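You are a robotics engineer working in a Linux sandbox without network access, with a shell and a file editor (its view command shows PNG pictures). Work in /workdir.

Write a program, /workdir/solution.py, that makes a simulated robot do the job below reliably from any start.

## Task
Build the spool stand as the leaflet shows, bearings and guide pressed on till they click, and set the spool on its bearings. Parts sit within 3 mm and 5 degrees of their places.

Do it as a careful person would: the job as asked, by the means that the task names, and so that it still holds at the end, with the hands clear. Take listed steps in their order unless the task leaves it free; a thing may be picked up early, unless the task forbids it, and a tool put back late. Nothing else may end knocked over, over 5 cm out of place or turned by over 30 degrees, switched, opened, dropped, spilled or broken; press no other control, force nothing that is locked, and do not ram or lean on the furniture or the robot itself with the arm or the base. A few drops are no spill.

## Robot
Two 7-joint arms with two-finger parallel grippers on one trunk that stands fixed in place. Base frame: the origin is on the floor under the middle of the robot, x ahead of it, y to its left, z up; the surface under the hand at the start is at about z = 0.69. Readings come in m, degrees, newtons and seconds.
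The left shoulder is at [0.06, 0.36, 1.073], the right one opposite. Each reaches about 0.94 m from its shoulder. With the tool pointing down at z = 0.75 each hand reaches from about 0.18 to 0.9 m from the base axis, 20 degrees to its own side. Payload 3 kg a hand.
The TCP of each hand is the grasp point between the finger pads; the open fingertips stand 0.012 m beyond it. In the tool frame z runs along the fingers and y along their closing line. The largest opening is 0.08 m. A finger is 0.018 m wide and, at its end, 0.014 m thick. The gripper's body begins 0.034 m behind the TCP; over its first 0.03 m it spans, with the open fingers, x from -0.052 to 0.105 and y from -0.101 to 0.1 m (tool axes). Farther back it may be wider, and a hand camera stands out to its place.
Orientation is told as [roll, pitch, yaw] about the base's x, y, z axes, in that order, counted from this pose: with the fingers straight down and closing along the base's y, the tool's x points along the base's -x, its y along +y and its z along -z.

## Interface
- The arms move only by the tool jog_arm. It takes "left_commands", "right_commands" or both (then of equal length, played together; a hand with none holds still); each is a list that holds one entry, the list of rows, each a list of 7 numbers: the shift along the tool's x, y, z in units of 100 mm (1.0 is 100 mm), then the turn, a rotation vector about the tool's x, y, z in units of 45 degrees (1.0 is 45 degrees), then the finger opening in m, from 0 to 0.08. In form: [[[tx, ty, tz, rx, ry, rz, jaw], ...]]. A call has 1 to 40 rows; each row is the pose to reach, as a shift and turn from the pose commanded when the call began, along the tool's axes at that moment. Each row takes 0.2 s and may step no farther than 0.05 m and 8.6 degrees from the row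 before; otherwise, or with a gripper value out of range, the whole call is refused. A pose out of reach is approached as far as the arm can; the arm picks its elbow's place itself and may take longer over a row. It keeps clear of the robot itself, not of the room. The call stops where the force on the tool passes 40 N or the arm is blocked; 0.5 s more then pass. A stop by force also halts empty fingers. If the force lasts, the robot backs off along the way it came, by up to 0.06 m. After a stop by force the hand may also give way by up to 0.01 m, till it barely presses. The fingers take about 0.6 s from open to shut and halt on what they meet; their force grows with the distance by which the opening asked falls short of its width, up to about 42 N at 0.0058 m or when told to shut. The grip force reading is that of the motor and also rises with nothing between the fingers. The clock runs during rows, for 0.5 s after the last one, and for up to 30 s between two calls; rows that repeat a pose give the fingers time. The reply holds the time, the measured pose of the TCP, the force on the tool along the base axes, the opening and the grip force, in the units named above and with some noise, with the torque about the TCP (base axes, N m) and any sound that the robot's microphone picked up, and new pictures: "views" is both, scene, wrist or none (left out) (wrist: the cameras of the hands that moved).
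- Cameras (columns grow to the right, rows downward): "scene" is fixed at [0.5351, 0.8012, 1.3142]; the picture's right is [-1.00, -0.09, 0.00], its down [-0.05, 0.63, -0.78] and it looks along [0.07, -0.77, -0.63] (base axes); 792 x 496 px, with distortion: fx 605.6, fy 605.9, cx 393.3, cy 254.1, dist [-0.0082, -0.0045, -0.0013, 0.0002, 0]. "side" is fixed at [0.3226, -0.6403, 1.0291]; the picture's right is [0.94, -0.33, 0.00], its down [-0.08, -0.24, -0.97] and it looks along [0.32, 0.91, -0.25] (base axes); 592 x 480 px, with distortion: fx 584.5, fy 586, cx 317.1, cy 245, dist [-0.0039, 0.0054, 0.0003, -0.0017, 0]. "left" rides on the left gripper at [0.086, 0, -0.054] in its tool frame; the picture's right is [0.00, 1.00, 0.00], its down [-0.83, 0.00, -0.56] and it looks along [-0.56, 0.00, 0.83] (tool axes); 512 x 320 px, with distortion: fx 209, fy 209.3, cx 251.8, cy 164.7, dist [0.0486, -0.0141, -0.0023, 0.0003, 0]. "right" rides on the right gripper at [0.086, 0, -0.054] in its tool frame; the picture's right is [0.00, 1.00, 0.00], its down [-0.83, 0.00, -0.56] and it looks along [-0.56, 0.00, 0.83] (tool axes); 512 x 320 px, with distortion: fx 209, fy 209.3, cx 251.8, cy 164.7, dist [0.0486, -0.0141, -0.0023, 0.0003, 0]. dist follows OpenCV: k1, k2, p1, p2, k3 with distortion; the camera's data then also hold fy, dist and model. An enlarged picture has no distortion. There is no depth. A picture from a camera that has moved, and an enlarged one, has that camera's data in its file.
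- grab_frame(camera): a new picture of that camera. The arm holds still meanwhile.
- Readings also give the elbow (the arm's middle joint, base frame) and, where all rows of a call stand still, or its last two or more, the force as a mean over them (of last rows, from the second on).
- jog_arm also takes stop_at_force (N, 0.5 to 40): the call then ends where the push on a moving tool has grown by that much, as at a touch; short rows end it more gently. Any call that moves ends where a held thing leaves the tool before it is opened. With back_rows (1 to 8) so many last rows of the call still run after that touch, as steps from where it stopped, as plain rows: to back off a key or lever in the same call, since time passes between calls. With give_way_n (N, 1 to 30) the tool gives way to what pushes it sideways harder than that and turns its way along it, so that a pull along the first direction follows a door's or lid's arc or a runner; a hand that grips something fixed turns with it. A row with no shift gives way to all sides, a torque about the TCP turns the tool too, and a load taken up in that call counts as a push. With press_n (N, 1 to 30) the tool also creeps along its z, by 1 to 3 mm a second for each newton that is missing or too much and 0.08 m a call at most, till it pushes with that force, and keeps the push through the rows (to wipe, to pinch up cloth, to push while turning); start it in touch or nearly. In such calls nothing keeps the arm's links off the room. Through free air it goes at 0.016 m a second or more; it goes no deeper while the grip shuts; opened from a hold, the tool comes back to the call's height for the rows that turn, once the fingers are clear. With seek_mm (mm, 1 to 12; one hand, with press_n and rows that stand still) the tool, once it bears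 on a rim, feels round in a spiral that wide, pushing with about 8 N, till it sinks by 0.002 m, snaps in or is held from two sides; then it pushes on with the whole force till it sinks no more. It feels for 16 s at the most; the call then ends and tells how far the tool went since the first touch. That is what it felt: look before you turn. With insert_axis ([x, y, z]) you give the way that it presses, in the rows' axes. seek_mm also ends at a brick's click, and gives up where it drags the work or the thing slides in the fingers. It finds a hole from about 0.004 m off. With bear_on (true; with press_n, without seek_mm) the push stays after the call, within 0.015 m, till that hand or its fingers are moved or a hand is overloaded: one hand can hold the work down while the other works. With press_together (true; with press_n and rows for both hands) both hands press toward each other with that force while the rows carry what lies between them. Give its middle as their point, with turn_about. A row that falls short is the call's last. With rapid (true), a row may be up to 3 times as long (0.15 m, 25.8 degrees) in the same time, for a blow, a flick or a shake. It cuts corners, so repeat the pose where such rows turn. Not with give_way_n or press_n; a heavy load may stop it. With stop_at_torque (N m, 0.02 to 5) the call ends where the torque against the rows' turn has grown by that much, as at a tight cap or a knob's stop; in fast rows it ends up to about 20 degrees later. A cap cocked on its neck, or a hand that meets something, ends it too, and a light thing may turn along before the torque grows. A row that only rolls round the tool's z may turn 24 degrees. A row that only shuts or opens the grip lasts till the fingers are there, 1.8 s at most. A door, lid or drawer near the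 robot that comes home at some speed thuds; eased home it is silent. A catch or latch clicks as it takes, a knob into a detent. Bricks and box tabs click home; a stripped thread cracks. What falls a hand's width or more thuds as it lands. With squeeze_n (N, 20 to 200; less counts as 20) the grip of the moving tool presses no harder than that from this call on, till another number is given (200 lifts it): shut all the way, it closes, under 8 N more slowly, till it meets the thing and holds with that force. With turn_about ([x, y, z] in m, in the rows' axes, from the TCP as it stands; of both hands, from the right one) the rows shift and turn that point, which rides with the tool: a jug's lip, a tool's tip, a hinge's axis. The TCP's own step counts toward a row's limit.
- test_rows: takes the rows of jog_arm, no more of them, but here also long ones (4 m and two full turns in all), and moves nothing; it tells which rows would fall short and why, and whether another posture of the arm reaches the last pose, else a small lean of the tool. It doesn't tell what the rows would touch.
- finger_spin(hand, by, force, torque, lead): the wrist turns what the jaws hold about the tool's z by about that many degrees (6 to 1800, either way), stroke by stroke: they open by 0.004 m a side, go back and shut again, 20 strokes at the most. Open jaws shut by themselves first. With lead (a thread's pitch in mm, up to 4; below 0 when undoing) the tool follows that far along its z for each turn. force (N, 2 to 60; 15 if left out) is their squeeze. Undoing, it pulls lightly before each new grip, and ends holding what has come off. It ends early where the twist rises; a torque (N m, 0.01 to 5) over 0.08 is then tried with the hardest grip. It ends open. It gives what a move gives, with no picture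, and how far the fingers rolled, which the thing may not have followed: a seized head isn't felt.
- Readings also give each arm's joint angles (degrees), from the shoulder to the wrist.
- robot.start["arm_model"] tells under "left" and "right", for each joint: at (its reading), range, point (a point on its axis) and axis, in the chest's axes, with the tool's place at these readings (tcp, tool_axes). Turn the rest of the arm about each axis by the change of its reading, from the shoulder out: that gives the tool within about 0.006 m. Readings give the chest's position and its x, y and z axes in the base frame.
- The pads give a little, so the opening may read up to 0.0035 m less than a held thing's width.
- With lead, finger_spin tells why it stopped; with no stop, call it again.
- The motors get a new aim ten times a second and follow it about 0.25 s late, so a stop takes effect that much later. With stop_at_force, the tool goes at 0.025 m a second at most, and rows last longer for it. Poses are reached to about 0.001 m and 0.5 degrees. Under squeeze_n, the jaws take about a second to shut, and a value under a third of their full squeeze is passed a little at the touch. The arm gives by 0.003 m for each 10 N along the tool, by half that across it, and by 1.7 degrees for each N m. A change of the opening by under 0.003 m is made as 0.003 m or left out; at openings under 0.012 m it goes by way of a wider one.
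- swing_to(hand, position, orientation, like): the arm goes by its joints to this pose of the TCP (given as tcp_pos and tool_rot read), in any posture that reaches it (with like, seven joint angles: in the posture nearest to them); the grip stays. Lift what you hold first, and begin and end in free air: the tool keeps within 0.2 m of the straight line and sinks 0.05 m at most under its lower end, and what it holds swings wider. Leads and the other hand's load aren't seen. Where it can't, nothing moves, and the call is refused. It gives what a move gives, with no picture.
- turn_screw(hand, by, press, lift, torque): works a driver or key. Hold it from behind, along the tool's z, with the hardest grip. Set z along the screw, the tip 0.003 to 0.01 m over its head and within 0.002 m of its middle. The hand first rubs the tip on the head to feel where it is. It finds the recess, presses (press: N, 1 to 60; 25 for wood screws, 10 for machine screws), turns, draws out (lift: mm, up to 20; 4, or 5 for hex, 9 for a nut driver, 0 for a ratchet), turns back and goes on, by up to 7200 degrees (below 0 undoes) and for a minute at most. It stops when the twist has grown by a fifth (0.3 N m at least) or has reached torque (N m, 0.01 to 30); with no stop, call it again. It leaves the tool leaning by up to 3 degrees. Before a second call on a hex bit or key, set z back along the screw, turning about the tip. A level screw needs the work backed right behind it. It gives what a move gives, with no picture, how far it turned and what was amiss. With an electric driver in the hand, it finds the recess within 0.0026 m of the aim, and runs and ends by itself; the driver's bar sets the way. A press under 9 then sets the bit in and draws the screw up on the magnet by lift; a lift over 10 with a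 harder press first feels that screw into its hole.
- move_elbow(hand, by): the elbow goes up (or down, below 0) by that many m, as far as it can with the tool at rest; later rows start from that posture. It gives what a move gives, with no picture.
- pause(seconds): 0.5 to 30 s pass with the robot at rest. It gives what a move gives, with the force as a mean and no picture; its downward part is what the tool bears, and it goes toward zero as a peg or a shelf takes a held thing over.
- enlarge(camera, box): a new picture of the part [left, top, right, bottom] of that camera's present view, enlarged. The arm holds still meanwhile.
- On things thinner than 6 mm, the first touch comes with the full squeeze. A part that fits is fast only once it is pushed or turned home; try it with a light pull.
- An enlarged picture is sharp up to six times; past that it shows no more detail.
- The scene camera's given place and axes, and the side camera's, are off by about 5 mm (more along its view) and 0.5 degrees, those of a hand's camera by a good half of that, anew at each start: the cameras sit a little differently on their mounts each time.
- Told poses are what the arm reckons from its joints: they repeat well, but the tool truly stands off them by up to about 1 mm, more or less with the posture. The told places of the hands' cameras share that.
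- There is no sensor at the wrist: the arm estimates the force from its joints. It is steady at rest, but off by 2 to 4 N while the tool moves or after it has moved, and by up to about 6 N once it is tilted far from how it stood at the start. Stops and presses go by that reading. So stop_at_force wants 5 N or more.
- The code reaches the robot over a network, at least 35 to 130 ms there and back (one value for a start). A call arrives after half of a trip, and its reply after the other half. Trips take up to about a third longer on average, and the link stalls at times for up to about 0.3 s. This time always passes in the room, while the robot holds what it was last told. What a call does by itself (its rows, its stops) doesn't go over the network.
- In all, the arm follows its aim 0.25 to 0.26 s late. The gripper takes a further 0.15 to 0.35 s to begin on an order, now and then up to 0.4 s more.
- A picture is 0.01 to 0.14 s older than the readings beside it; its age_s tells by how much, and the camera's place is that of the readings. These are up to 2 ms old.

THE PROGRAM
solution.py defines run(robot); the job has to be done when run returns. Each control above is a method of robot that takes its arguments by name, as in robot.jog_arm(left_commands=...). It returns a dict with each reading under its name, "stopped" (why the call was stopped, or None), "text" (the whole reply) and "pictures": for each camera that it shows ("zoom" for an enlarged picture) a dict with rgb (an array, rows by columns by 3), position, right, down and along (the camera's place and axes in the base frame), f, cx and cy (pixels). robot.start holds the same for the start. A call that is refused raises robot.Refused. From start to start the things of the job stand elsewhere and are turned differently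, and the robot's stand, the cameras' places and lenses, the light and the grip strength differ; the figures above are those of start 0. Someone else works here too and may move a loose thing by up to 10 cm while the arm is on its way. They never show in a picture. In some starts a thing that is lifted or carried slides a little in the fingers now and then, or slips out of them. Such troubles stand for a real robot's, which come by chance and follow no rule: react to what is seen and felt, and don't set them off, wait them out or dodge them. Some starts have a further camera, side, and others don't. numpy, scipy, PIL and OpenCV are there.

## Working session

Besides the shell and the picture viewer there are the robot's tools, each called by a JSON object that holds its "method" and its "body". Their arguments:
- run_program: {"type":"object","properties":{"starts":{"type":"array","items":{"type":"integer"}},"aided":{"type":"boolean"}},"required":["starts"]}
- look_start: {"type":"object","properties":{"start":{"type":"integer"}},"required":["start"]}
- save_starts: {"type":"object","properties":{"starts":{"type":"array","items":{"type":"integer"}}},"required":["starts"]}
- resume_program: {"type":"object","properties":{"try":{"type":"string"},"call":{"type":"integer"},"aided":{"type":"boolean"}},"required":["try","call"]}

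Start 0 reads:
time: 0.0
left_tcp_pos: [0.4995, 0.3591, 0.9964]
left_tool_rot: [0.0, 0.0, -0.1]
left_ft_force: [0.0, 0.0, 0.0]
left_moment: [0.0, 0.0, 0.0]
left_gripper_width: 0.08
left_gripper_force: 0.1
left_joint angles: [-1.7, -12.7, 1.8, 144.7, 0.6, 48.0, -0.4]
left_elbow: [0.071, 0.3581, 1.399]
right_tcp_pos: [0.5421, -0.1598, 0.9402]
right_tool_rot: [0.0, 0.0, 0.0]
right_ft_force: [0.0, 0.0, 0.0]
right_moment: [0.0, 0.0, 0.0]
right_gripper_width: 0.08
right_gripper_force: 0.0
right_joint angles: [17.7, 6.2, 4.8, 131.9, -0.8, 41.9, 23.1]
right_elbow: [0.1678, -0.3182, 1.378]
chest position: [-0.0001, -0.0, 1.0728]
chest axes: [[1.0, 0.0, 0.0], [0.0, 1.0, 0.0], [0.0, 0.0, 1.0]]
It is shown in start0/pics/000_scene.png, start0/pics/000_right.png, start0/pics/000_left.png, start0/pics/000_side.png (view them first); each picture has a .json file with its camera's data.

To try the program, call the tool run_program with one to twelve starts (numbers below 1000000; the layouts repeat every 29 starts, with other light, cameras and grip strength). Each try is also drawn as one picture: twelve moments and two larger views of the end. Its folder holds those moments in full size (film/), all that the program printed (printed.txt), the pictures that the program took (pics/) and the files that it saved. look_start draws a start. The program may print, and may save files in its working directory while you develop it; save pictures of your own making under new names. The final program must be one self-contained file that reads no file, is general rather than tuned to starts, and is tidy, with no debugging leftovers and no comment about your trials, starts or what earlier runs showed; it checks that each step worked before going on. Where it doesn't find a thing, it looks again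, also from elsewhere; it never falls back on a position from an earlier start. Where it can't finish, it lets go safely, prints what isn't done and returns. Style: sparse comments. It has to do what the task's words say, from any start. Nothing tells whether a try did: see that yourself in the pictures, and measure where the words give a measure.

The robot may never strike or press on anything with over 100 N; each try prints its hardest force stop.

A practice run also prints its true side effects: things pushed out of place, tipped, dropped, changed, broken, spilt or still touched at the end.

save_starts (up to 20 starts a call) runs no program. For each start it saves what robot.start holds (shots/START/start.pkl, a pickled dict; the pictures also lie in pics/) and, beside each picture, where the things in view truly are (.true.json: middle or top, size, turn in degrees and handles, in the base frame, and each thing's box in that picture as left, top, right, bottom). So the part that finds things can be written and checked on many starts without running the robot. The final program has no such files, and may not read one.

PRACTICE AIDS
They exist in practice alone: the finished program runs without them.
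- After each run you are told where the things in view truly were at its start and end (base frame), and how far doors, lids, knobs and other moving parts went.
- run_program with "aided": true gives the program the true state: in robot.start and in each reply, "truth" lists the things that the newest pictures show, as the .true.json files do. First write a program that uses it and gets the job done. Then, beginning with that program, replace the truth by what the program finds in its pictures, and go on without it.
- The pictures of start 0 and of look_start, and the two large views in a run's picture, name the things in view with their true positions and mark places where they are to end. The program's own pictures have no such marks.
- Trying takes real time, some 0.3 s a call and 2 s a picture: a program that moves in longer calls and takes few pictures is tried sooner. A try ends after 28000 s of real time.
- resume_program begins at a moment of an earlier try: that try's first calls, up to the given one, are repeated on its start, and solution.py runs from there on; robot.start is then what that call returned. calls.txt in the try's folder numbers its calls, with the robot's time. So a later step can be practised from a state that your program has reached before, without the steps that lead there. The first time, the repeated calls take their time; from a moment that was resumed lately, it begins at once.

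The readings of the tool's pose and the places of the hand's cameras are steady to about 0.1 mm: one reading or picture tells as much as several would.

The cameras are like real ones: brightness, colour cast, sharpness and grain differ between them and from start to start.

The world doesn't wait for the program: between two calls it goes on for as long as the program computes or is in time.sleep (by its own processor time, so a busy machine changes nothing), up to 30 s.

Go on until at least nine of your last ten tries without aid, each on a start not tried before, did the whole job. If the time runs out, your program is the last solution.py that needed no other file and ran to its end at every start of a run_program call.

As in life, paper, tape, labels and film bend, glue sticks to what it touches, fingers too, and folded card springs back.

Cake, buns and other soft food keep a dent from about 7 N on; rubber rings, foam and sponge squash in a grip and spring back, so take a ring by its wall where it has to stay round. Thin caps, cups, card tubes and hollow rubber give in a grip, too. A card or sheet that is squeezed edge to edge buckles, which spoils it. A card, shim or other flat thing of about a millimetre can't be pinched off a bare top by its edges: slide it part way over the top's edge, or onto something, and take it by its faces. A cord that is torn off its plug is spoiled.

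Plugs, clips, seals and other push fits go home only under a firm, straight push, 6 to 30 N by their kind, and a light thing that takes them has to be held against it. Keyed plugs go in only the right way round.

```bash
cd /workdir; ls -laR . | head -50; for f in start0/pics/*.json; do echo $f; cat $f; echo; done; nproc; free -g; python3 -c "import cv2, scipy, numpy; print(cv2.__version__, scipy.__version__, numpy.__version__)"; pip list 2>/dev/null
```

```text
.:
total 16
drwxr-xr-x  4 agent agent 4096 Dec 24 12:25 .
drwxr-xr-x 22 root  root  4096 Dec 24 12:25 ..
drwxr-xr-x  2 agent agent 4096 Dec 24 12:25 pics
drwxr-xr-x  3 agent agent 4096 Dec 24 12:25 start0

./pics:
total 8
drwxr-xr-x 2 agent agent 4096 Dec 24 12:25 .
drwxr-xr-x 4 agent agent 4096 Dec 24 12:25 ..

./start0:
total 12
drwxr-xr-x 3 agent agent 4096 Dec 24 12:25 .
drwxr-xr-x 4 agent agent 4096 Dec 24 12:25 ..
drwxr-xr-x 2 agent agent 4096 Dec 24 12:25 pics

./start0/pics:
total 1452
drwxr-xr-x 2 agent agent   4096 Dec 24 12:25 .
drwxr-xr-x 3 agent agent   4096 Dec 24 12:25 ..
-rw-r--r-- 1 agent agent    271 Jan  1  1970 000_left.json
-rw-r--r-- 1 agent agent 252470 Jan  1  1970 000_left.png
-rw-r--r-- 1 agent agent    273 Jan  1  1970 000_right.json
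-rw-r--r-- 1 agent agent 240015 Jan  1  1970 000_right.png
-rw-r--r-- 1 agent agent    277 Jan  1  1970 000_scene.json
-rw-r--r-- 1 agent agent 546771 Jan  1  1970 000_scene.png
-rw-r--r-- 1 agent agent    276 Jan  1  1970 000_side.json
-rw-r--r-- 1 agent agent 416613 Jan  1  1970 000_side.png
start0/pics/000_left.json
{"position": [0.4135, 0.3593, 1.05], "right": [0.0016, 1.0, -0.0001], "down": [0.8278, -0.0012, 0.561], "along": [0.561, -0.001, -0.8278], "f": 209.0, "cx": 251.8, "cy": 164.7, "fy": 209.3, "dist": [0.0486, -0.0141, -0.0023, 0.0003, 0], "model": "radial", "age_s": 0.105}
start0/pics/000_right.json
{"position": [0.4558, -0.1606, 0.9949], "right": [0.0004, 1.0, 0.0004], "down": [0.8278, -0.0005, 0.561], "along": [0.561, 0.0001, -0.8278], "f": 209.0, "cx": 251.8, "cy": 164.7, "fy": 209.3, "dist": [0.0486, -0.0141, -0.0023, 0.0003, 0], "model": "radial", "age_s": 0.109}
start0/pics/000_scene.json
{"position": [0.5351, 0.8012, 1.3142], "right": [-0.9963, -0.086, 0.0], "down": [-0.0543, 0.629, -0.7755], "along": [0.0667, -0.7726, -0.6313], "f": 605.6, "cx": 393.3, "cy": 254.1, "fy": 605.9, "dist": [-0.0082, -0.0045, -0.0013, 0.0002, 0], "model": "radial", "age_s": 0.114}
start0/pics/000_side.json
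{"position": [0.3226, -0.6403, 1.0291], "right": [0.9435, -0.3314, 0.0], "down": [-0.084, -0.239, -0.9674], "along": [0.3206, 0.9127, -0.2534], "f": 584.5, "cx": 317.1, "cy": 245.0, "fy": 586.0, "dist": [-0.0039, 0.0054, 0.0003, -0.0017, 0], "model": "radial", "age_s": 0.132}
2
               total        used        free      shared  buff/cache   available
Mem:               3           0           3           0           0           3
Swap:              0           0           0
4.12.0 1.16.1 2.3.5
```

View /workdir/start0/pics/000_scene.png

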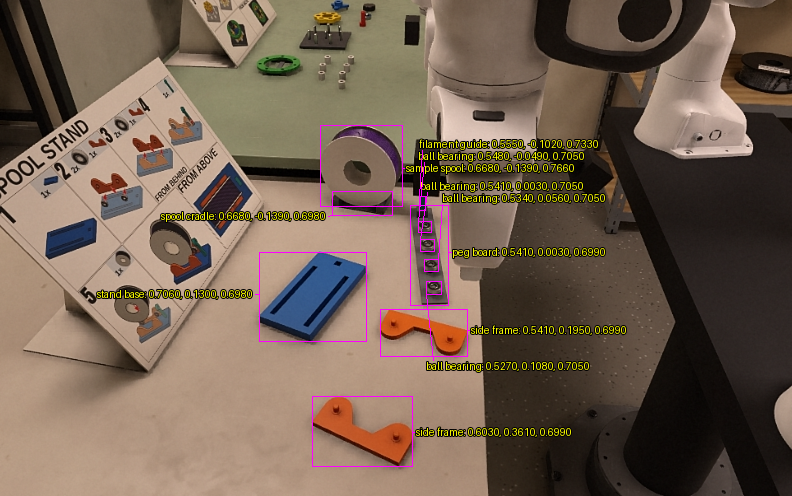

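View /workdir/start0/pics/000_right.png

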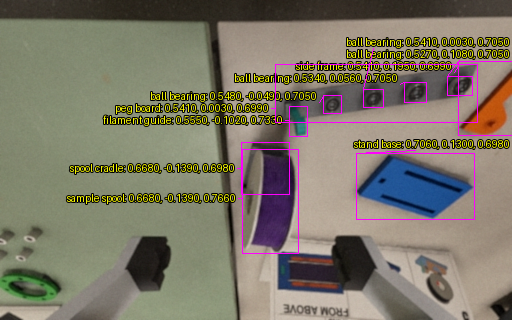

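View /workdir/start0/pics/000_left.png

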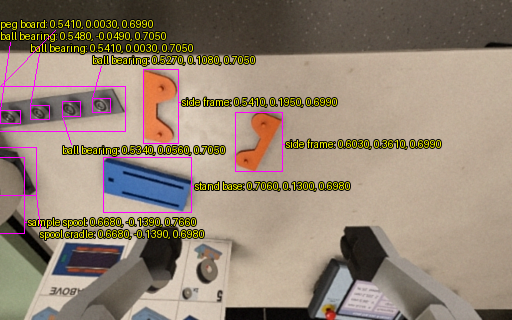

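View /workdir/start0/pics/000_side.png

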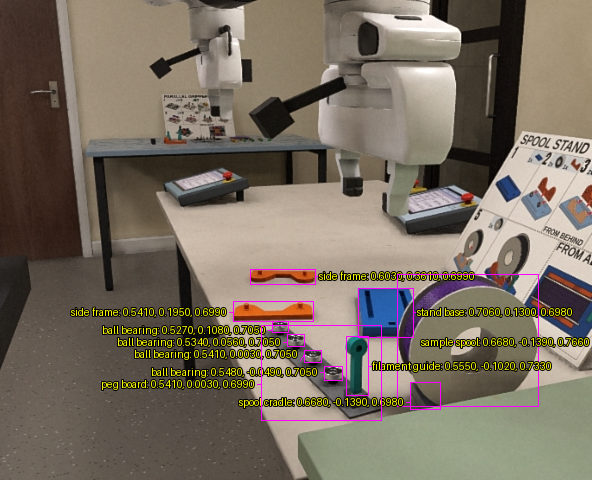

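{"method": "save_starts", "body": {"starts": [0,1,2,3,4,5,6,7,8,9,10,11,12,13,14,15,16,17,18,19]}}

```text
shots/0: start.pkl, pics/000_scene.true.json, pics/000_right.true.json, pics/000_left.true.json, pics/000_side.true.json
shots/1: start.pkl, pics/000_scene.true.json, pics/000_right.true.json, pics/000_left.true.json, pics/000_side.true.json
shots/2: start.pkl, pics/000_scene.true.json, pics/000_right.true.json, pics/000_left.true.json, pics/000_side.true.json
shots/3: start.pkl, pics/000_scene.true.json, pics/000_right.true.json, pics/000_left.true.json, pics/000_side.true.json
shots/4: start.pkl, pics/000_scene.true.json, pics/000_right.true.json, pics/000_left.true.json, pics/000_side.true.json
shots/5: start.pkl, pics/000_scene.true.json, pics/000_right.true.json, pics/000_left.true.json, pics/000_side.true.json
shots/6: start.pkl, pics/000_scene.true.json, pics/000_right.true.json, pics/000_left.true.json, pics/000_side.true.json
shots/7: start.pkl, pics/000_scene.true.json, pics/000_right.true.json, pics/000_left.true.json, pics/000_side.true.json
shots/8: start.pkl, pics/000_scene.true.json, pics/000_right.true.json, pics/000_left.true.json, pics/000_side.true.json
shots/9: start.pkl, pics/000_scene.true.json, pics/000_right.true.json, pics/000_left.true.json, pics/000_side.true.json
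shots/10: start.pkl, pics/000_scene.true.json, pics/000_right.true.json, pics/000_left.true.json, pics/000_side.true.json
shots/11: start.pkl, pics/000_scene.true.json, pics/000_right.true.json, pics/000_left.true.json, pics/000_side.true.json
shots/12: start.pkl, pics/000_scene.true.json, pics/000_right.true.json, pics/000_left.true.json, pics/000_side.true.json
shots/13: start.pkl, pics/000_scene.true.json, pics/000_right.true.json, pics/000_left.true.json, pics/000_side.true.json
shots/14: start.pkl, pics/000_scene.true.json, pics/000_right.true.json, pics/000_left.true.json, pics/000_side.true.json
shots/15: start.pkl, pics/000_scene.true.json, pics/000_right.true.json, pics/000_left.true.json, pics/000_side.true.json
shots/16: start.pkl, pics/000_scene.true.json, pics/000_right.true.json, pics/000_left.true.json, pics/000_side.true.json
shots/17: start.pkl, pics/000_scene.true.json, pics/000_right.true.json, pics/000_left.true.json, pics/000_side.true.json
shots/18: start.pkl, pics/000_scene.true.json, pics/000_right.true.json, pics/000_left.true.json, pics/000_side.true.json
shots/19: start.pkl, pics/000_scene.true.json, pics/000_right.true.json, pics/000_left.true.json, pics/000_side.true.json
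```

{"method": "save_starts", "body": {"starts": [20,21,22,23,24,25,26,27,28]}}

```text
shots/20: start.pkl, pics/000_scene.true.json, pics/000_right.true.json, pics/000_left.true.json, pics/000_side.true.json
shots/21: start.pkl, pics/000_scene.true.json, pics/000_right.true.json, pics/000_left.true.json, pics/000_side.true.json
shots/22: start.pkl, pics/000_scene.true.json, pics/000_right.true.json, pics/000_left.true.json, pics/000_side.true.json
shots/23: start.pkl, pics/000_scene.true.json, pics/000_right.true.json, pics/000_left.true.json, pics/000_side.true.json
shots/24: start.pkl, pics/000_scene.true.json, pics/000_right.true.json, pics/000_left.true.json, pics/000_side.true.json
shots/25: start.pkl, pics/000_scene.true.json, pics/000_right.true.json, pics/000_left.true.json, pics/000_side.true.json
shots/26: start.pkl, pics/000_scene.true.json, pics/000_right.true.json, pics/000_left.true.json, pics/000_side.true.json
shots/27: start.pkl, pics/000_scene.true.json, pics/000_right.true.json, pics/000_left.true.json, pics/000_side.true.json
shots/28: start.pkl, pics/000_scene.true.json, pics/000_right.true.json, pics/000_left.true.json, pics/000_side.true.json
```

```bash
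cd /workdir; ls shots/0 shots/0/pics; cat shots/0/pics/000_scene.true.json; python3 -c "
import pickle
d=pickle.load(open('shots/0/start.pkl','rb'))
for k,v in d.items():
    if k=='pictures':
        for c,p in v.items(): print(c,{a:(b if a!='rgb' else b.shape) for a,b in p.items()})
    else: print(k,':',v)
"
```

```text
shots/0:
pics
start.pkl

shots/0/pics:
000_left.json
000_left.png
000_left.true.json
000_right.json
000_right.png
000_right.true.json
000_scene.json
000_scene.png
000_scene.true.json
000_side.json
000_side.png
000_side.true.json
{"time_s": 0.0, "things": [{"name": "stand base", "centre": [0.706, 0.13, 0.698], "size": [0.168, 0.086, 0.016], "yaw": -111.0, "tilt": 0, "foot_top_z": [0.69, 0.706], "box": [259, 252, 366, 341]}, {"name": "side frame", "centre": [0.541, 0.195, 0.699], "size": [0.12, 0.05, 0.018], "yaw": -16.0, "tilt": 0, "foot_top_z": [0.69, 0.707], "box": [380, 309, 467, 356]}, {"name": "side frame", "centre": [0.603, 0.361, 0.699], "size": [0.12, 0.05, 0.018], "yaw": 157.0, "tilt": 0, "foot_top_z": [0.69, 0.707], "box": [312, 396, 412, 466]}, {"name": "sample spool", "centre": [0.668, -0.139, 0.766], "size": [0.14, 0.14, 0.046], "yaw": -11.0, "tilt": 90, "foot_top_z": [0.696, 0.836], "box": [320, 125, 402, 206]}, {"name": "ball bearing", "centre": [0.527, 0.108, 0.705], "size": [0.022, 0.022, 0.007], "yaw": -82.0, "tilt": 0, "foot_top_z": [0.702, 0.709], "box": [426, 281, 441, 294]}, {"name": "ball bearing", "centre": [0.534, 0.056, 0.705], "size": [0.022, 0.022, 0.007], "yaw": -82.0, "tilt": 0, "foot_top_z": [0.702, 0.709], "box": [424, 259, 438, 271]}, {"name": "ball bearing", "centre": [0.541, 0.003, 0.705], "size": [0.022, 0.022, 0.007], "yaw": -82.0, "tilt": 0, "foot_top_z": [0.702, 0.709], "box": [420, 239, 434, 251]}, {"name": "ball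 bearing", "centre": [0.548, -0.049, 0.705], "size": [0.022, 0.022, 0.007], "yaw": -82.0, "tilt": 0, "foot_top_z": [0.702, 0.709], "box": [418, 221, 431, 232]}, {"name": "filament guide", "centre": [0.555, -0.102, 0.733], "size": [0.01, 0.022, 0.078], "yaw": -82.0, "tilt": 0, "foot_top_z": [0.694, 0.772], "box": [419, 196, 425, 210]}, {"name": "spool cradle", "centre": [0.668, -0.139, 0.698], "size": [0.1, 0.06, 0.016], "yaw": -11.0, "tilt": 0, "foot_top_z": [0.69, 0.706], "box": [332, 191, 392, 215]}, {"name": "peg board", "centre": [0.541, 0.003, 0.699], "size": [0.256, 0.04, 0.018], "yaw": -82.0, "tilt": 0, "foot_top_z": [0.69, 0.708], "box": [410, 205, 448, 305]}]}stopped : None
text : time: 0.0
left_tcp_pos: [0.4995, 0.3591, 0.9964]
left_tool_rot: [0.0, 0.0, -0.1]
left_ft_force: [0.0, 0.0, 0.0]
left_moment: [0.0, 0.0, 0.0]
left_gripper_width: 0.08
left_gripper_force: 0.1
left_joint angles: [-1.7, -12.7, 1.8, 144.7, 0.6, 48.0, -0.4]
left_elbow: [0.071, 0.3581, 1.399]
right_tcp_pos: [0.5421, -0.1598, 0.9402]
right_tool_rot: [0.0, 0.0, 0.0]
right_ft_force: [0.0, 0.0, 0.0]
right_moment: [0.0, 0.0, 0.0]
right_gripper_width: 0.08
right_gripper_force: 0.0
right_joint angles: [17.7, 6.2, 4.8, 131.9, -0.8, 41.9, 23.1]
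right_elbow: [0.1678, -0.3182, 1.378]
chest position: [-0.0001, -0.0, 1.0728]
chest axes: [[1.0, 0.0, 0.0], [0.0, 1.0, 0.0], [0.0, 0.0, 1.0]]
time : 0.0
left_tcp_pos : [0.4995, 0.3591, 0.9964]
left_tool_rot : [0.0, 0.0, -0.1]
left_ft_force : [0.0, 0.0, 0.0]
left_moment : [0.0, 0.0, 0.0]
left_gripper_width : 0.08
left_gripper_force : 0.1
left_joint angles : [-1.7, -12.7, 1.8, 144.7, 0.6, 48.0, -0.4]
left_elbow : [0.071, 0.3581, 1.399]
right_tcp_pos : [0.5421, -0.1598, 0.9402]
right_tool_rot : [0.0, 0.0, 0.0]
right_ft_force : [0.0, 0.0, 0.0]
right_moment : [0.0, 0.0, 0.0]
right_gripper_width : 0.08
right_gripper_force : 0.0
right_joint angles : [17.7, 6.2, 4.8, 131.9, -0.8, 41.9, 23.1]
right_elbow : [0.1678, -0.3182, 1.378]
chest position : [-0.0001, -0.0, 1.0728]
chest axes : [[1.0, 0.0, 0.0], [0.0, 1.0, 0.0], [0.0, 0.0, 1.0]]
scene {'position': array([0.5351, 0.8012, 1.3142]), 'right': array([-0.9963, -0.086 ,  0.    ]), 'down': array([-0.0543,  0.629 , -0.7755]), 'along': array([ 0.0667, -0.7726, -0.6313]), 'f': 605.6, 'cx': 393.3, 'cy': 254.1, 'fy': 605.9, 'dist': array([-0.0082, -0.0045, -0.0013,  0.0002,  0.    ]), 'model': 'radial', 'age_s': 0.114, 'rgb': (496, 792, 3)}
right {'position': array([ 0.4558, -0.1606,  0.9949]), 'right': array([4.e-04, 1.e+00, 4.e-04]), 'down': array([ 8.278e-01, -5.000e-04,  5.610e-01]), 'along': array([ 5.610e-01,  1.000e-04, -8.278e-01]), 'f': 209.0, 'cx': 251.8, 'cy': 164.7, 'fy': 209.3, 'dist': array([ 0.0486, -0.0141, -0.0023,  0.0003,  0.    ]), 'model': 'radial', 'age_s': 0.109, 'rgb': (320, 512, 3)}
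left {'position': array([0.4135, 0.3593, 1.05  ]), 'right': array([ 1.6e-03,  1.0e+00, -1.0e-04]), 'down': array([ 0.8278, -0.0012,  0.561 ]), 'along': array([ 0.561 , -0.001 , -0.8278]), 'f': 209.0, 'cx': 251.8, 'cy': 164.7, 'fy': 209.3, 'dist': array([ 0.0486, -0.0141, -0.0023,  0.0003,  0.    ]), 'model': 'radial', 'age_s': 0.105, 'rgb': (320, 512, 3)}
side {'position': array([ 0.3226, -0.6403,  1.0291]), 'right': array([ 0.9435, -0.3314,  0.    ]), 'down': array([-0.084 , -0.239 , -0.9674]), 'along': array([ 0.3206,  0.9127, -0.2534]), 'f': 584.5, 'cx': 317.1, 'cy': 245.0, 'fy': 586.0, 'dist': array([-0.0039,  0.0054,  0.0003, -0.0017,  0.    ]), 'model': 'radial', 'age_s': 0.132, 'rgb': (480, 592, 3)}
arm_model : {'left': {'at': [-1.72, -12.67, 1.81, 144.72, 0.56, 47.97, -0.41], 'range': [[-164.0, 164.0], [-99.0, 99.0], [-164.0, 164.0], [6.0, 174.0], [-164.0, 164.0], [-33.0, 179.0], [-209.0, 119.0]], 'point': [[0.06, 0.36, 0.0], [0.06, 0.36, 0.0], [-0.0093, 0.3579, 0.3083], [0.0712, 0.3577, 0.3264], [0.4116, 0.3588, 0.1304], [0.4116, 0.3588, 0.1304], [0.4995, 0.3593, 0.0234]], 'axis': [[0.0, 0.0, -1.0], [-0.0301, 0.9995, 0.0], [0.2192, 0.0066, -0.9756], [0.0008, 1.0, 0.0069], [-0.7425, -0.0041, 0.6699], [-0.0058, 1.0, -0.0004], [0.0005, 0.0004, 1.0]], 'slides': [False, False, False, False, False, False, False], 'tcp': [0.4995, 0.3593, -0.0766], 'tool_axes': [[-1.0, 0.0013, 0.0005], [0.0013, 1.0, -0.0004], [-0.0005, -0.0004, -1.0]]}, 'right': {'at': [17.73, 6.25, 4.82, 131.91, -0.78, 41.91, 23.13], 'range': [[-164.0, 164.0], [-99.0, 99.0], [-164.0, 164.0], [6.0, 174.0], [-164.0, 164.0], [-33.0, 179.0], [-209.0, 119.0]], 'point': [[0.06, -0.36, 0.0], [0.06, -0.36, 0.0], [0.0928, -0.3495, 0.3141], [0.1685, -0.318, 0.3052], [0.4611, -0.1943, 0.0743], [0.4611, -0.1943, 0.0743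], [0.542, -0.1598, -0.0328]], 'axis': [[0.0, 0.0, 1.0], [-0.3046, 0.9525, 0.0], [0.1037, 0.0331, 0.9941], [-0.3831, 0.9236, 0.0092], [0.6139, 0.262, -0.7447], [-0.3925, 0.9198, 0.0001], [-0.0006, -0.0002, -1.0]], 'slides': [False, False, False, False, False, False, False], 'tcp': [0.542, -0.1598, -0.1328], 'tool_axes': [[-1.0, 0.0003, 0.0006], [0.0003, 1.0, -0.0002], [-0.0006, -0.0002, -1.0]]}}
```

```bash
cd /workdir; cat > tools_summary.py <<'E'
import json,pickle,glob,numpy as np
for s in range(29):
    d=pickle.load(open(f'shots/{s}/start.pkl','rb'))
    T={}
    for f in glob.glob(f'shots/{s}/pics/*.true.json'):
        for t in json.load(open(f))['things']:
            T[(t['name'],tuple(t['centre']))]=t
    print('--',s,d['left_tcp_pos'],d['left_tool_rot'],d['right_tcp_pos'],d['right_tool_rot'],list(d['pictures']),d['pictures']['scene']['position'],d['chest position'])
    print('   ',' | '.join(f"{t['name'].split()[-1]} {t['centre']} {t['yaw']:.0f}" for t in sorted(T.values(),key=lambda t:t['name']) if t['name'] not in('ball bearing','spool cradle')))
sz={}
for s in range(29):
    for f in glob.glob(f'shots/{s}/pics/*.true.json'):
        for t in json.load(open(f))['things']:
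            sz.setdefault(t['name'],set()).add(tuple(t['size']))
print(sz)
E
python3 tools_summary.py
python3 -c "
import cv2,numpy as np,pickle
for k in range(2):
    ims=[]
    for s in range(k*12+1,k*12+13):
        d=pickle.load(open(f'shots/{s}/start.pkl','rb'))
        im=cv2.resize(d['pictures']['scene']['rgb'][:,:,::-1],(660,413));cv2.putText(im,str(s),(5,25),0,1,(0,255,255),2);ims.append(im)
    cv2.imwrite(f'pics/m{k}.jpg',np.vstack([np.hstack(ims[i*3:i*3+3]) for i in range(4)]))
"
```

```text
-- 0 [0.4995, 0.3591, 0.9964] [0.0, 0.0, -0.1] [0.5421, -0.1598, 0.9402] [0.0, 0.0, 0.0] ['scene', 'right', 'left', 'side'] [0.5351 0.8012 1.3142] [-0.0001, -0.0, 1.0728]
    guide [0.555, -0.102, 0.733] -82 | board [0.541, 0.003, 0.699] -82 | spool [0.668, -0.139, 0.766] -11 | frame [0.541, 0.195, 0.699] -16 | frame [0.603, 0.361, 0.699] 157 | base [0.706, 0.13, 0.698] -111
-- 1 [0.4899, 0.3245, 0.9611] [0.0, 0.0, 0.0] [0.5349, -0.1801, 0.9682] [0.0, 0.0, 0.0] ['scene', 'right', 'left', 'side'] [ 0.8166 -0.4064  1.539 ] [0.0, -0.0001, 1.073]
    guide [0.568, -0.048, 0.733] -86 | board [0.561, 0.058, 0.699] -86 | spool [0.763, -0.164, 0.766] -19 | frame [0.581, 0.32, 0.699] 69 | frame [0.739, 0.278, 0.699] 94 | base [0.752, 0.034, 0.698] 53
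-- 2 [0.6256, 0.1332, 1.032] [0.0, 0.0, 0.0] [0.4572, -0.3108, 0.9321] [-0.1, 0.0, 0.2] ['scene', 'right', 'left', 'side'] [ 1.0125 -0.3904  1.496 ] [-0.0001, 0.0, 1.0729]
    guide [0.548, -0.211, 0.733] -97 | board [0.561, -0.106, 0.699] -97 | spool [0.756, -0.287, 0.766] 10 | frame [0.576, 0.258, 0.699] -101 | frame [0.79, 0.088, 0.699] 58 | base [0.767, -0.094, 0.698] 90
-- 3 [0.5253, 0.2012, 1.0257] [0.0, 0.0, 0.0] [0.5889, -0.2393, 0.9785] [0.0, 0.0, 0.0] ['scene', 'right', 'left', 'side'] [0.1267 0.4784 1.2968] [-0.0, 0.0, 1.073]
    guide [0.6, -0.242, 0.733] -83 | board [0.588, -0.137, 0.699] -83 | spool [0.749, -0.245, 0.766] -7 | frame [0.575, 0.225, 0.699] 25 | frame [0.801, 0.201, 0.699] 97 | base [0.764, -0.048, 0.698] 90
-- 4 [0.5883, 0.3029, 0.9591] [0.0, 0.1, -0.1] [0.6259, -0.1615, 1.0253] [0.0, 0.0, 0.0] ['scene', 'right', 'left', 'side'] [0.6885 0.7901 1.3292] [-0.0, -0.0, 1.073]
    guide [0.61, -0.062, 0.733] -86 | board [0.603, 0.043, 0.699] -86 | spool [0.746, -0.135, 0.766] -8 | frame [0.609, 0.29, 0.699] -84 | frame [0.819, 0.317, 0.699] -95 | base [0.772, 0.064, 0.698] 122
-- 5 [0.543, 0.4346, 0.9778] [0.0, 0.0, 0.0] [0.5321, -0.1752, 0.9591] [0.0, -0.1, 0.0] ['scene', 'right', 'left', 'side'] [ 0.5906 -0.3695  1.5282] [0.0, 0.0001, 1.073]
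    guide [0.636, -0.078, 0.733] -83 | board [0.622, 0.027, 0.699] -83 | spool [0.768, -0.08, 0.766] 1 | frame [0.583, 0.298, 0.699] 66 | frame [0.717, 0.348, 0.699] 8 | base [0.816, 0.171, 0.698] 132
-- 6 [0.5149, 0.22, 0.9546] [0.0, 0.0, 0.0] [0.5767, -0.2057, 1.0326] [0.0, 0.0, 0.0] ['scene', 'right', 'left', 'side'] [ 0.4011 -0.6444  1.2974] [0.0001, 0.0, 1.073]
    guide [0.56, -0.191, 0.733] -89 | board [0.558, -0.085, 0.699] -89 | spool [0.697, -0.184, 0.766] -27 | frame [0.507, 0.163, 0.699] -105 | frame [0.662, 0.179, 0.699] 18 | base [0.711, 0.027, 0.698] -171
-- 7 [0.6117, 0.3214, 0.9455] [0.0, 0.0, -0.1] [0.4956, -0.2414, 1.0296] [0.0, -0.1, 0.0] ['scene', 'right', 'left', 'side'] [ 0.1706 -0.8541  1.4774] [0.0, 0.0, 1.073]
    guide [0.583, -0.145, 0.733] -96 | board [0.594, -0.04, 0.699] -96 | spool [0.733, -0.226, 0.766] -10 | frame [0.639, 0.234, 0.699] -76 | frame [0.777, 0.171, 0.699] -70 | base [0.772, -0.007, 0.698] -68
-- 8 [0.6242, 0.301, 0.9668] [0.0, 0.0, 0.0] [0.5174, -0.2341, 0.9815] [0.0, 0.1, 0.0] ['scene', 'right', 'left', 'side'] [1.1094 0.4819 1.3819] [0.0, 0.0001, 1.0728]
    guide [0.619, -0.155, 0.733] -102 | board [0.641, -0.051, 0.699] -102 | spool [0.807, -0.09, 0.766] -22 | frame [0.627, 0.285, 0.699] 101 | frame [0.766, 0.285, 0.699] 90 | base [0.796, 0.066, 0.698] 139
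-- 9 [0.5127, 0.3985, 0.9776] [0.0, 0.0, 0.0] [0.6014, -0.1402, 0.9472] [0.0, 0.0, 0.0] ['scene', 'right', 'left', 'side'] [1.0899 0.293  1.4772] [0.0, 0.0, 1.073]
    guide [0.547, -0.024, 0.733] -85 | board [0.539, 0.082, 0.699] -85 | roller [0.765, -0.489, 0.749] -90 | spool [0.657, -0.064, 0.766] 4 | frame [0.554, 0.362, 0.699] -120 | frame [0.707, 0.27, 0.699] 38 | base [0.689, 0.125, 0.698] -11
-- 10 [0.5001, 0.2652, 0.9806] [0.0, 0.1, 0.1] [0.5759, -0.165, 0.9796] [0.0, 0.0, 0.0] ['scene', 'right', 'left', 'side'] [0.5438 0.8231 1.3075] [0.0, 0.0, 1.073]
    guide [0.58, -0.116, 0.733] -90 | board [0.58, -0.01, 0.699] -90 | spool [0.779, -0.057, 0.766] -8 | frame [0.591, 0.372, 0.699] 46 | frame [0.672, 0.22, 0.699] 155 | base [0.736, 0.056, 0.698] 10
-- 11 [0.4441, 0.2679, 1.0333] [0.0, 0.0, 0.0] [0.6397, -0.1253, 0.9967] [0.0, 0.0, 0.1] ['scene', 'right', 'left', 'side'] [0.4414 0.7466 1.3205] [0.0001, -0.0, 1.0729]
    guide [0.65, -0.053, 0.733] -82 | leaflet [0.961, 0.057, 0.823] -91 | board [0.635, 0.052, 0.699] -82 | spool [0.769, -0.118, 0.766] -2 | frame [0.637, 0.295, 0.699] -91 | frame [0.744, 0.309, 0.699] -86 | base [0.755, 0.096, 0.698] -87
-- 12 [0.6156, 0.253, 0.9989] [0.0, -0.1, -0.1] [0.6095, -0.2039, 1.0208] [0.0, 0.0, 0.0] ['scene', 'right', 'left', 'side'] [0.2166 0.931  1.4984] [0.0001, -0.0001, 1.0729]
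    guide [0.63, -0.2, 0.733] -89 | board [0.628, -0.094, 0.699] -89 | spool [0.748, -0.149, 0.766] 13 | frame [0.642, 0.294, 0.699] -91 | frame [0.8, 0.223, 0.699] 61 | base [0.799, 0.036, 0.698] 87
-- 13 [0.6404, 0.1941, 0.9716] [0.0, 0.0, 0.0] [0.5094, -0.3166, 1.0062] [-0.2, -0.2, 0.1] ['scene', 'right', 'left', 'side'] [ 0.4889 -0.8326  1.7296] [0.0, -0.0001, 1.0729]
    guide [0.632, -0.242, 0.733] -87 | board [0.626, -0.136, 0.699] -87 | spool [0.775, -0.268, 0.766] -9 | frame [0.601, 0.175, 0.699] -93 | frame [0.748, 0.109, 0.699] -135 | base [0.798, -0.074, 0.698] -147
-- 14 [0.598, 0.1848, 1.0393] [0.0, 0.0, 0.0] [0.5369, -0.3475, 0.9615] [0.0, 0.0, 0.0] ['scene', 'right', 'left', 'side'] [ 1.0813 -0.4996  1.4427] [-0.0, -0.0001, 1.0731]
    guide [0.575, -0.212, 0.733] -95 | board [0.584, -0.106, 0.699] -95 | spool [0.776, -0.228, 0.766] -16 | frame [0.575, 0.138, 0.699] -79 | frame [0.809, 0.136, 0.699] -127 | base [0.743, -0.065, 0.698] -143
-- 15 [0.5144, 0.2241, 1.0247] [0.0, 0.0, 0.0] [0.6166, -0.2737, 0.9941] [0.0, 0.0, -0.1] ['scene', 'right', 'left', 'side'] [0.5496 0.4437 1.5127] [0.0001, -0.0001, 1.0731]
    guide [0.651, -0.23, 0.733] -95 | board [0.661, -0.124, 0.699] -95 | spool [0.815, -0.254, 0.766] -19 | frame [0.641, 0.193, 0.699] -96 | frame [0.728, 0.201, 0.699] -86 | base [0.809, -0.104, 0.698] 159
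-- 16 [0.5598, 0.2786, 0.9455] [0.0, 0.0, 0.0] [0.6551, -0.1407, 1.0] [0.0, 0.0, 0.0] ['scene', 'right', 'left', 'side'] [ 0.2572 -0.4893  1.2622] [-0.0, 0.0001, 1.0728]
    guide [0.575, -0.05, 0.733] -97 | board [0.587, 0.056, 0.699] -97 | spool [0.766, -0.084, 0.766] -4 | frame [0.587, 0.303, 0.699] 114 | frame [0.724, 0.253, 0.699] -80 | base [0.731, 0.044, 0.698] 22
-- 17 [0.6586, 0.1977, 1.0001] [0.0, 0.1, 0.0] [0.4867, -0.1965, 0.9453] [0.0, 0.0, 0.0] ['scene', 'right', 'left', 'side'] [ 1.1465 -0.2858  1.4045] [-0.0001, -0.0001, 1.073]
    guide [0.595, -0.203, 0.733] -98 | board [0.61, -0.098, 0.699] -98 | spool [0.757, -0.187, 0.766] -29 | frame [0.571, 0.193, 0.699] -99 | frame [0.738, 0.217, 0.699] -72 | base [0.758, -0.029, 0.698] -36
-- 18 [0.5215, 0.2935, 1.0175] [0.0, -0.1, -0.1] [0.5618, -0.1201, 0.9683] [0.0, 0.1, 0.0] ['scene', 'right', 'left', 'side'] [0.2949 1.0056 1.5139] [-0.0001, 0.0001, 1.0731]
    guide [0.593, -0.092, 0.733] -93 | board [0.599, 0.014, 0.699] -93 | spool [0.753, -0.048, 0.766] -14 | frame [0.772, 0.248, 0.699] -86 | frame [0.648, 0.3, 0.699] -67 | base [0.739, 0.076, 0.698] -165
-- 19 [0.4799, 0.2711, 1.0347] [0.0, 0.0, 0.0] [0.4788, -0.0773, 0.9583] [-0.1, 0.0, 0.0] ['scene', 'right', 'left', 'side'] [0.4581 0.6305 1.4649] [0.0001, 0.0001, 1.073]
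    guide [0.694, -0.043, 0.733] -74 | board [0.665, 0.059, 0.699] -74 | spool [0.819, -0.039, 0.766] 4 | frame [0.618, 0.299, 0.699] -107 | frame [0.707, 0.276, 0.699] 87 | base [0.818, 0.196, 0.698] 107
-- 20 [0.6135, 0.3013, 0.9669] [0.0, 0.0, 0.0] [0.6462, -0.2425, 0.9597] [0.0, 0.0, 0.1] ['scene', 'right', 'left', 'side'] [0.0951 0.5625 1.3388] [0.0, 0.0001, 1.073]
    guide [0.529, -0.153, 0.733] -87 | board [0.524, -0.047, 0.699] -87 | roller [0.765, -0.539, 0.749] -90 | roller [0.771, -0.591, 0.749] -90 | roller [0.821, -0.587, 0.749] -90 | spool [0.645, -0.133, 0.766] 11 | frame [0.608, 0.337, 0.699] -94 | frame [0.649, 0.198, 0.699] -43 | base [0.698, 0.027, 0.698] 23
-- 21 [0.578, 0.241, 0.9335] [0.0, 0.0, 0.0] [0.5652, -0.1952, 1.0034] [0.0, 0.0, 0.0] ['scene', 'right', 'left', 'side'] [1.0997 0.2326 1.465 ] [-0.0001, -0.0, 1.0731]
    guide [0.52, -0.151, 0.733] -110 | board [0.556, -0.052, 0.699] -110 | spool [0.711, -0.074, 0.766] -12 | frame [0.501, 0.276, 0.699] -94 | frame [0.639, 0.319, 0.699] 87 | base [0.725, 0.087, 0.698] -73
-- 22 [0.5341, 0.1876, 0.9393] [0.0, -0.1, 0.0] [0.5817, -0.2688, 1.0146] [0.0, 0.0, 0.0] ['scene', 'right', 'left', 'side'] [ 0.82   -0.5964  1.3692] [-0.0, -0.0, 1.0727]
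    guide [0.648, -0.182, 0.733] -93 | board [0.653, -0.076, 0.699] -93 | spool [0.861, -0.14, 0.766] -1 | frame [0.719, 0.351, 0.699] -83 | frame [0.819, 0.211, 0.699] -16 | base [0.791, 0.024, 0.698] 108
-- 23 [0.4878, 0.2894, 1.0373] [0.0, 0.0, 0.0] [0.649, -0.1866, 0.9597] [0.0, 0.0, 0.0] ['scene', 'right', 'left', 'side'] [ 0.2723 -0.2274  1.5283] [0.0001, -0.0001, 1.0731]
    guide [0.567, -0.047, 0.733] -89 | board [0.565, 0.059, 0.699] -89 | roller [0.815, -0.539, 0.749] -90 | spool [0.716, -0.013, 0.766] -26 | frame [0.605, 0.353, 0.699] 95 | frame [0.759, 0.288, 0.699] -146 | base [0.759, 0.142, 0.698] 161
-- 24 [0.5404, 0.3237, 0.9642] [0.0, 0.0, -0.1] [0.667, -0.1504, 1.0388] [0.0, 0.0, 0.0] ['scene', 'right', 'left', 'side'] [ 1.036  -0.2294  1.4662] [-0.0002, -0.0, 1.073]
    guide [0.601, -0.039, 0.733] -91 | board [0.604, 0.067, 0.699] -91 | spool [0.795, -0.087, 0.766] 1 | frame [0.648, 0.334, 0.699] 66 | frame [0.778, 0.297, 0.699] 94 | base [0.814, 0.097, 0.698] -104
-- 25 [0.5349, 0.223, 0.9422] [0.0, 0.0, 0.0] [0.6298, -0.2626, 0.9639] [0.0, -0.1, 0.0] ['scene', 'right', 'left', 'side'] [1.2042 0.1834 1.4502] [0.0002, 0.0001, 1.0731]
    guide [0.544, -0.183, 0.733] -91 | board [0.545, -0.077, 0.699] -91 | roller [0.815, -0.589, 0.749] -90 | spool [0.762, -0.17, 0.766] 0 | frame [0.595, 0.349, 0.699] -70 | frame [0.645, 0.085, 0.699] -90 | base [0.782, 0.087, 0.698] 108
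-- 26 [0.6054, 0.2747, 1.013] [0.0, 0.0, -0.1] [0.5636, -0.2887, 1.0246] [0.0, 0.1, 0.0] ['scene', 'right', 'left', 'side'] [1.3552 0.3021 1.3412] [0.0001, 0.0001, 1.0731]
    guide [0.687, -0.192, 0.733] -86 | board [0.68, -0.086, 0.699] -86 | spool [0.819, -0.149, 0.766] 19 | frame [0.681, 0.137, 0.699] -117 | frame [0.767, 0.309, 0.699] 102 | base [0.804, 0.016, 0.698] -100
-- 27 [0.5543, 0.2921, 0.9882] [0.1, 0.1, 0.0] [0.5389, -0.1791, 0.9373] [0.0, 0.0, 0.0] ['scene', 'right', 'left', 'side'] [ 0.5538 -0.4161  1.5334] [0.0, 0.0, 1.0729]
    guide [0.669, -0.196, 0.733] -93 | board [0.675, -0.09, 0.699] -93 | spool [0.84, -0.177, 0.766] 25 | frame [0.684, 0.156, 0.699] -91 | frame [0.706, 0.312, 0.699] -8 | base [0.79, 0.11, 0.698] -79
-- 28 [0.5486, 0.2777, 1.0385] [0.0, 0.0, 0.0] [0.5239, -0.1311, 1.0174] [0.0, 0.0, 0.0] ['scene', 'right', 'left', 'side'] [0.4918 0.7834 1.2717] [-0.0, -0.0, 1.0728]
    guide [0.624, -0.108, 0.733] -83 | board [0.611, -0.003, 0.699] -83 | spool [0.747, -0.061, 0.766] 6 | frame [0.576, 0.281, 0.699] -93 | frame [0.779, 0.284, 0.699] -92 | base [0.795, 0.107, 0.698] 84
{'stand base': {(0.168, 0.086, 0.016)}, 'side frame': {(0.12, 0.05, 0.018)}, 'sample spool': {(0.14, 0.14, 0.046)}, 'ball bearing': {(0.022, 0.022, 0.007)}, 'filament guide': {(0.01, 0.022, 0.078)}, 'spool cradle': {(0.1, 0.06, 0.016)}, 'peg board': {(0.256, 0.04, 0.018)}, 'roller': {(0.016, 0.016, 0.018)}, 'leaflet': {(0.42, 0.193, 0.265)}}
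```

View /workdir/pics/m0.jpg

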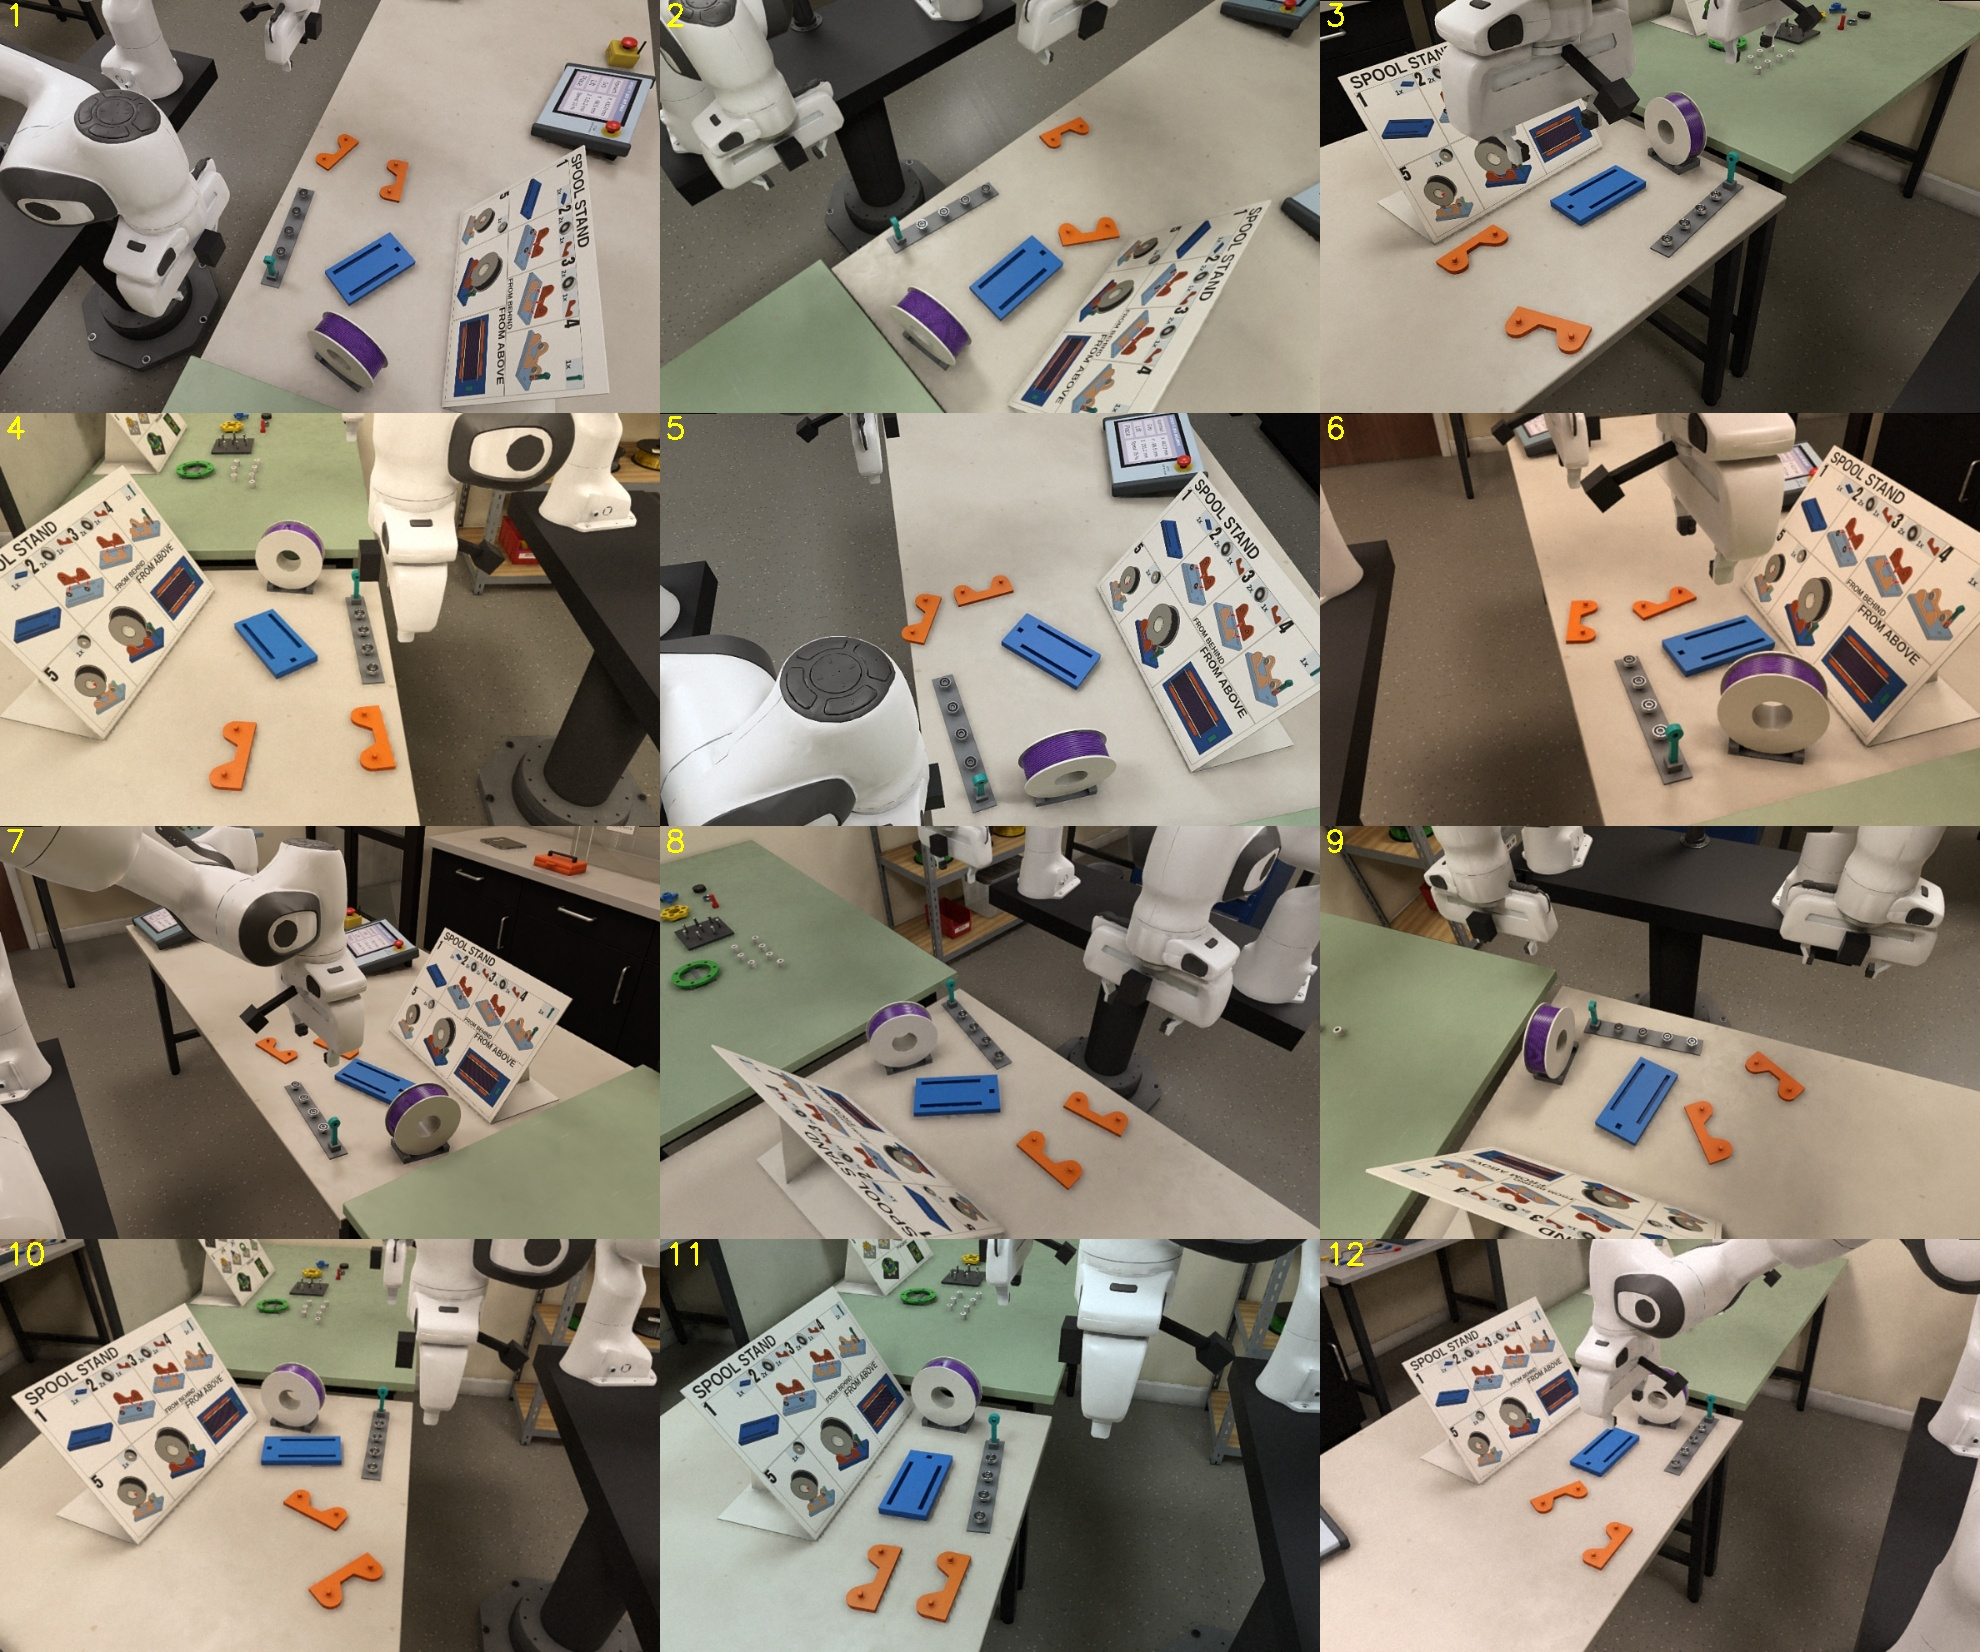

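```bash
cd /workdir; mkdir -p dev; cat > solution.py <<'E'
import numpy as np, cv2, pickle
from scipy.spatial.transform import Rotation as Rot
R0=np.diag([-1.,1,-1])
def Rof(rpy): return Rot.from_euler('xyz',rpy,degrees=True).as_matrix()@R0
class B:
    def __init__(s,r):
        s.r=r; s.last=r.start
    def pose(s,h): return np.array(s.last[h+'_tcp_pos']),Rof(s.last[h+'_tool_rot'])
    def go(s,h,p,R,jaw=0.08,**k):
        p0,Ra=s.pose(h)
        d=Ra.T@(np.array(p)-p0); w=Rot.from_matrix(Ra.T@R).as_rotvec()
        n=int(max(np.linalg.norm(d)/0.04,np.degrees(np.linalg.norm(w))/7))+1
        rows=[[*(d*10*i/n),*(np.degrees(w)/45*i/n),jaw] for i in range(1,n+1)]
        rows=[[float(x) for x in r] for r in rows+rows[-1:]]
        s.last=s.r.jog_arm(**{h+'_commands':[rows]},**k); print(s.last['text']); return s.last
def run(robot):
    b=B(robot)
    out={}
    def shot(name,cam,box=None):
        r=robot.grab_frame(camera=cam) if box is None else robot.enlarge(camera=cam,box=box)
        p=list(r['pictures'].values())[0]; out[name]=p
        print(name,{k:(v if k!='rgb' else v.shape) for k,v in p.items()})
        cv2.imwrite(name+'.png',p['rgb'][:,:,::-1])
    b.go('right',[0.45,-0.4,1.0],Rof([0,0,0]))
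    b.go('left',[0.70,0.06,0.92],Rof([0,-25,0]))
    shot('leaf','left')
    shot('leaf1','left',[100,60,260,190]);shot('leaf2','left',[240,60,400,190])
    shot('leaf3','left',[100,160,260,290]);shot('leaf4','left',[240,160,400,290])
    b.go('left',[0.58,0.195,0.80],Rof([0,0,0]))
    shot('frame','left');shot('frame_z','left',[170,40,340,170])
    b.go('left',[0.56,0.08,0.78],Rof([0,0,0]))
    shot('board','left');shot('board_z','left',[170,40,340,170])
    b.go('left',[0.72,0.13,0.82],Rof([0,0,0]))
    shot('base','left');shot('base_z','left',[120,20,400,195])
    b.go('left',[0.5,0.3,0.95],Rof([0,0,0]))
    shot('side_z','side',[300,320,420,420])
    shot('side_z2','side',[380,260,560,420])
    shot('scene_z','scene',[0,50,270,380])
    pickle.dump(out,open('out.pkl','wb'))
E
```

```text
(no output)
```

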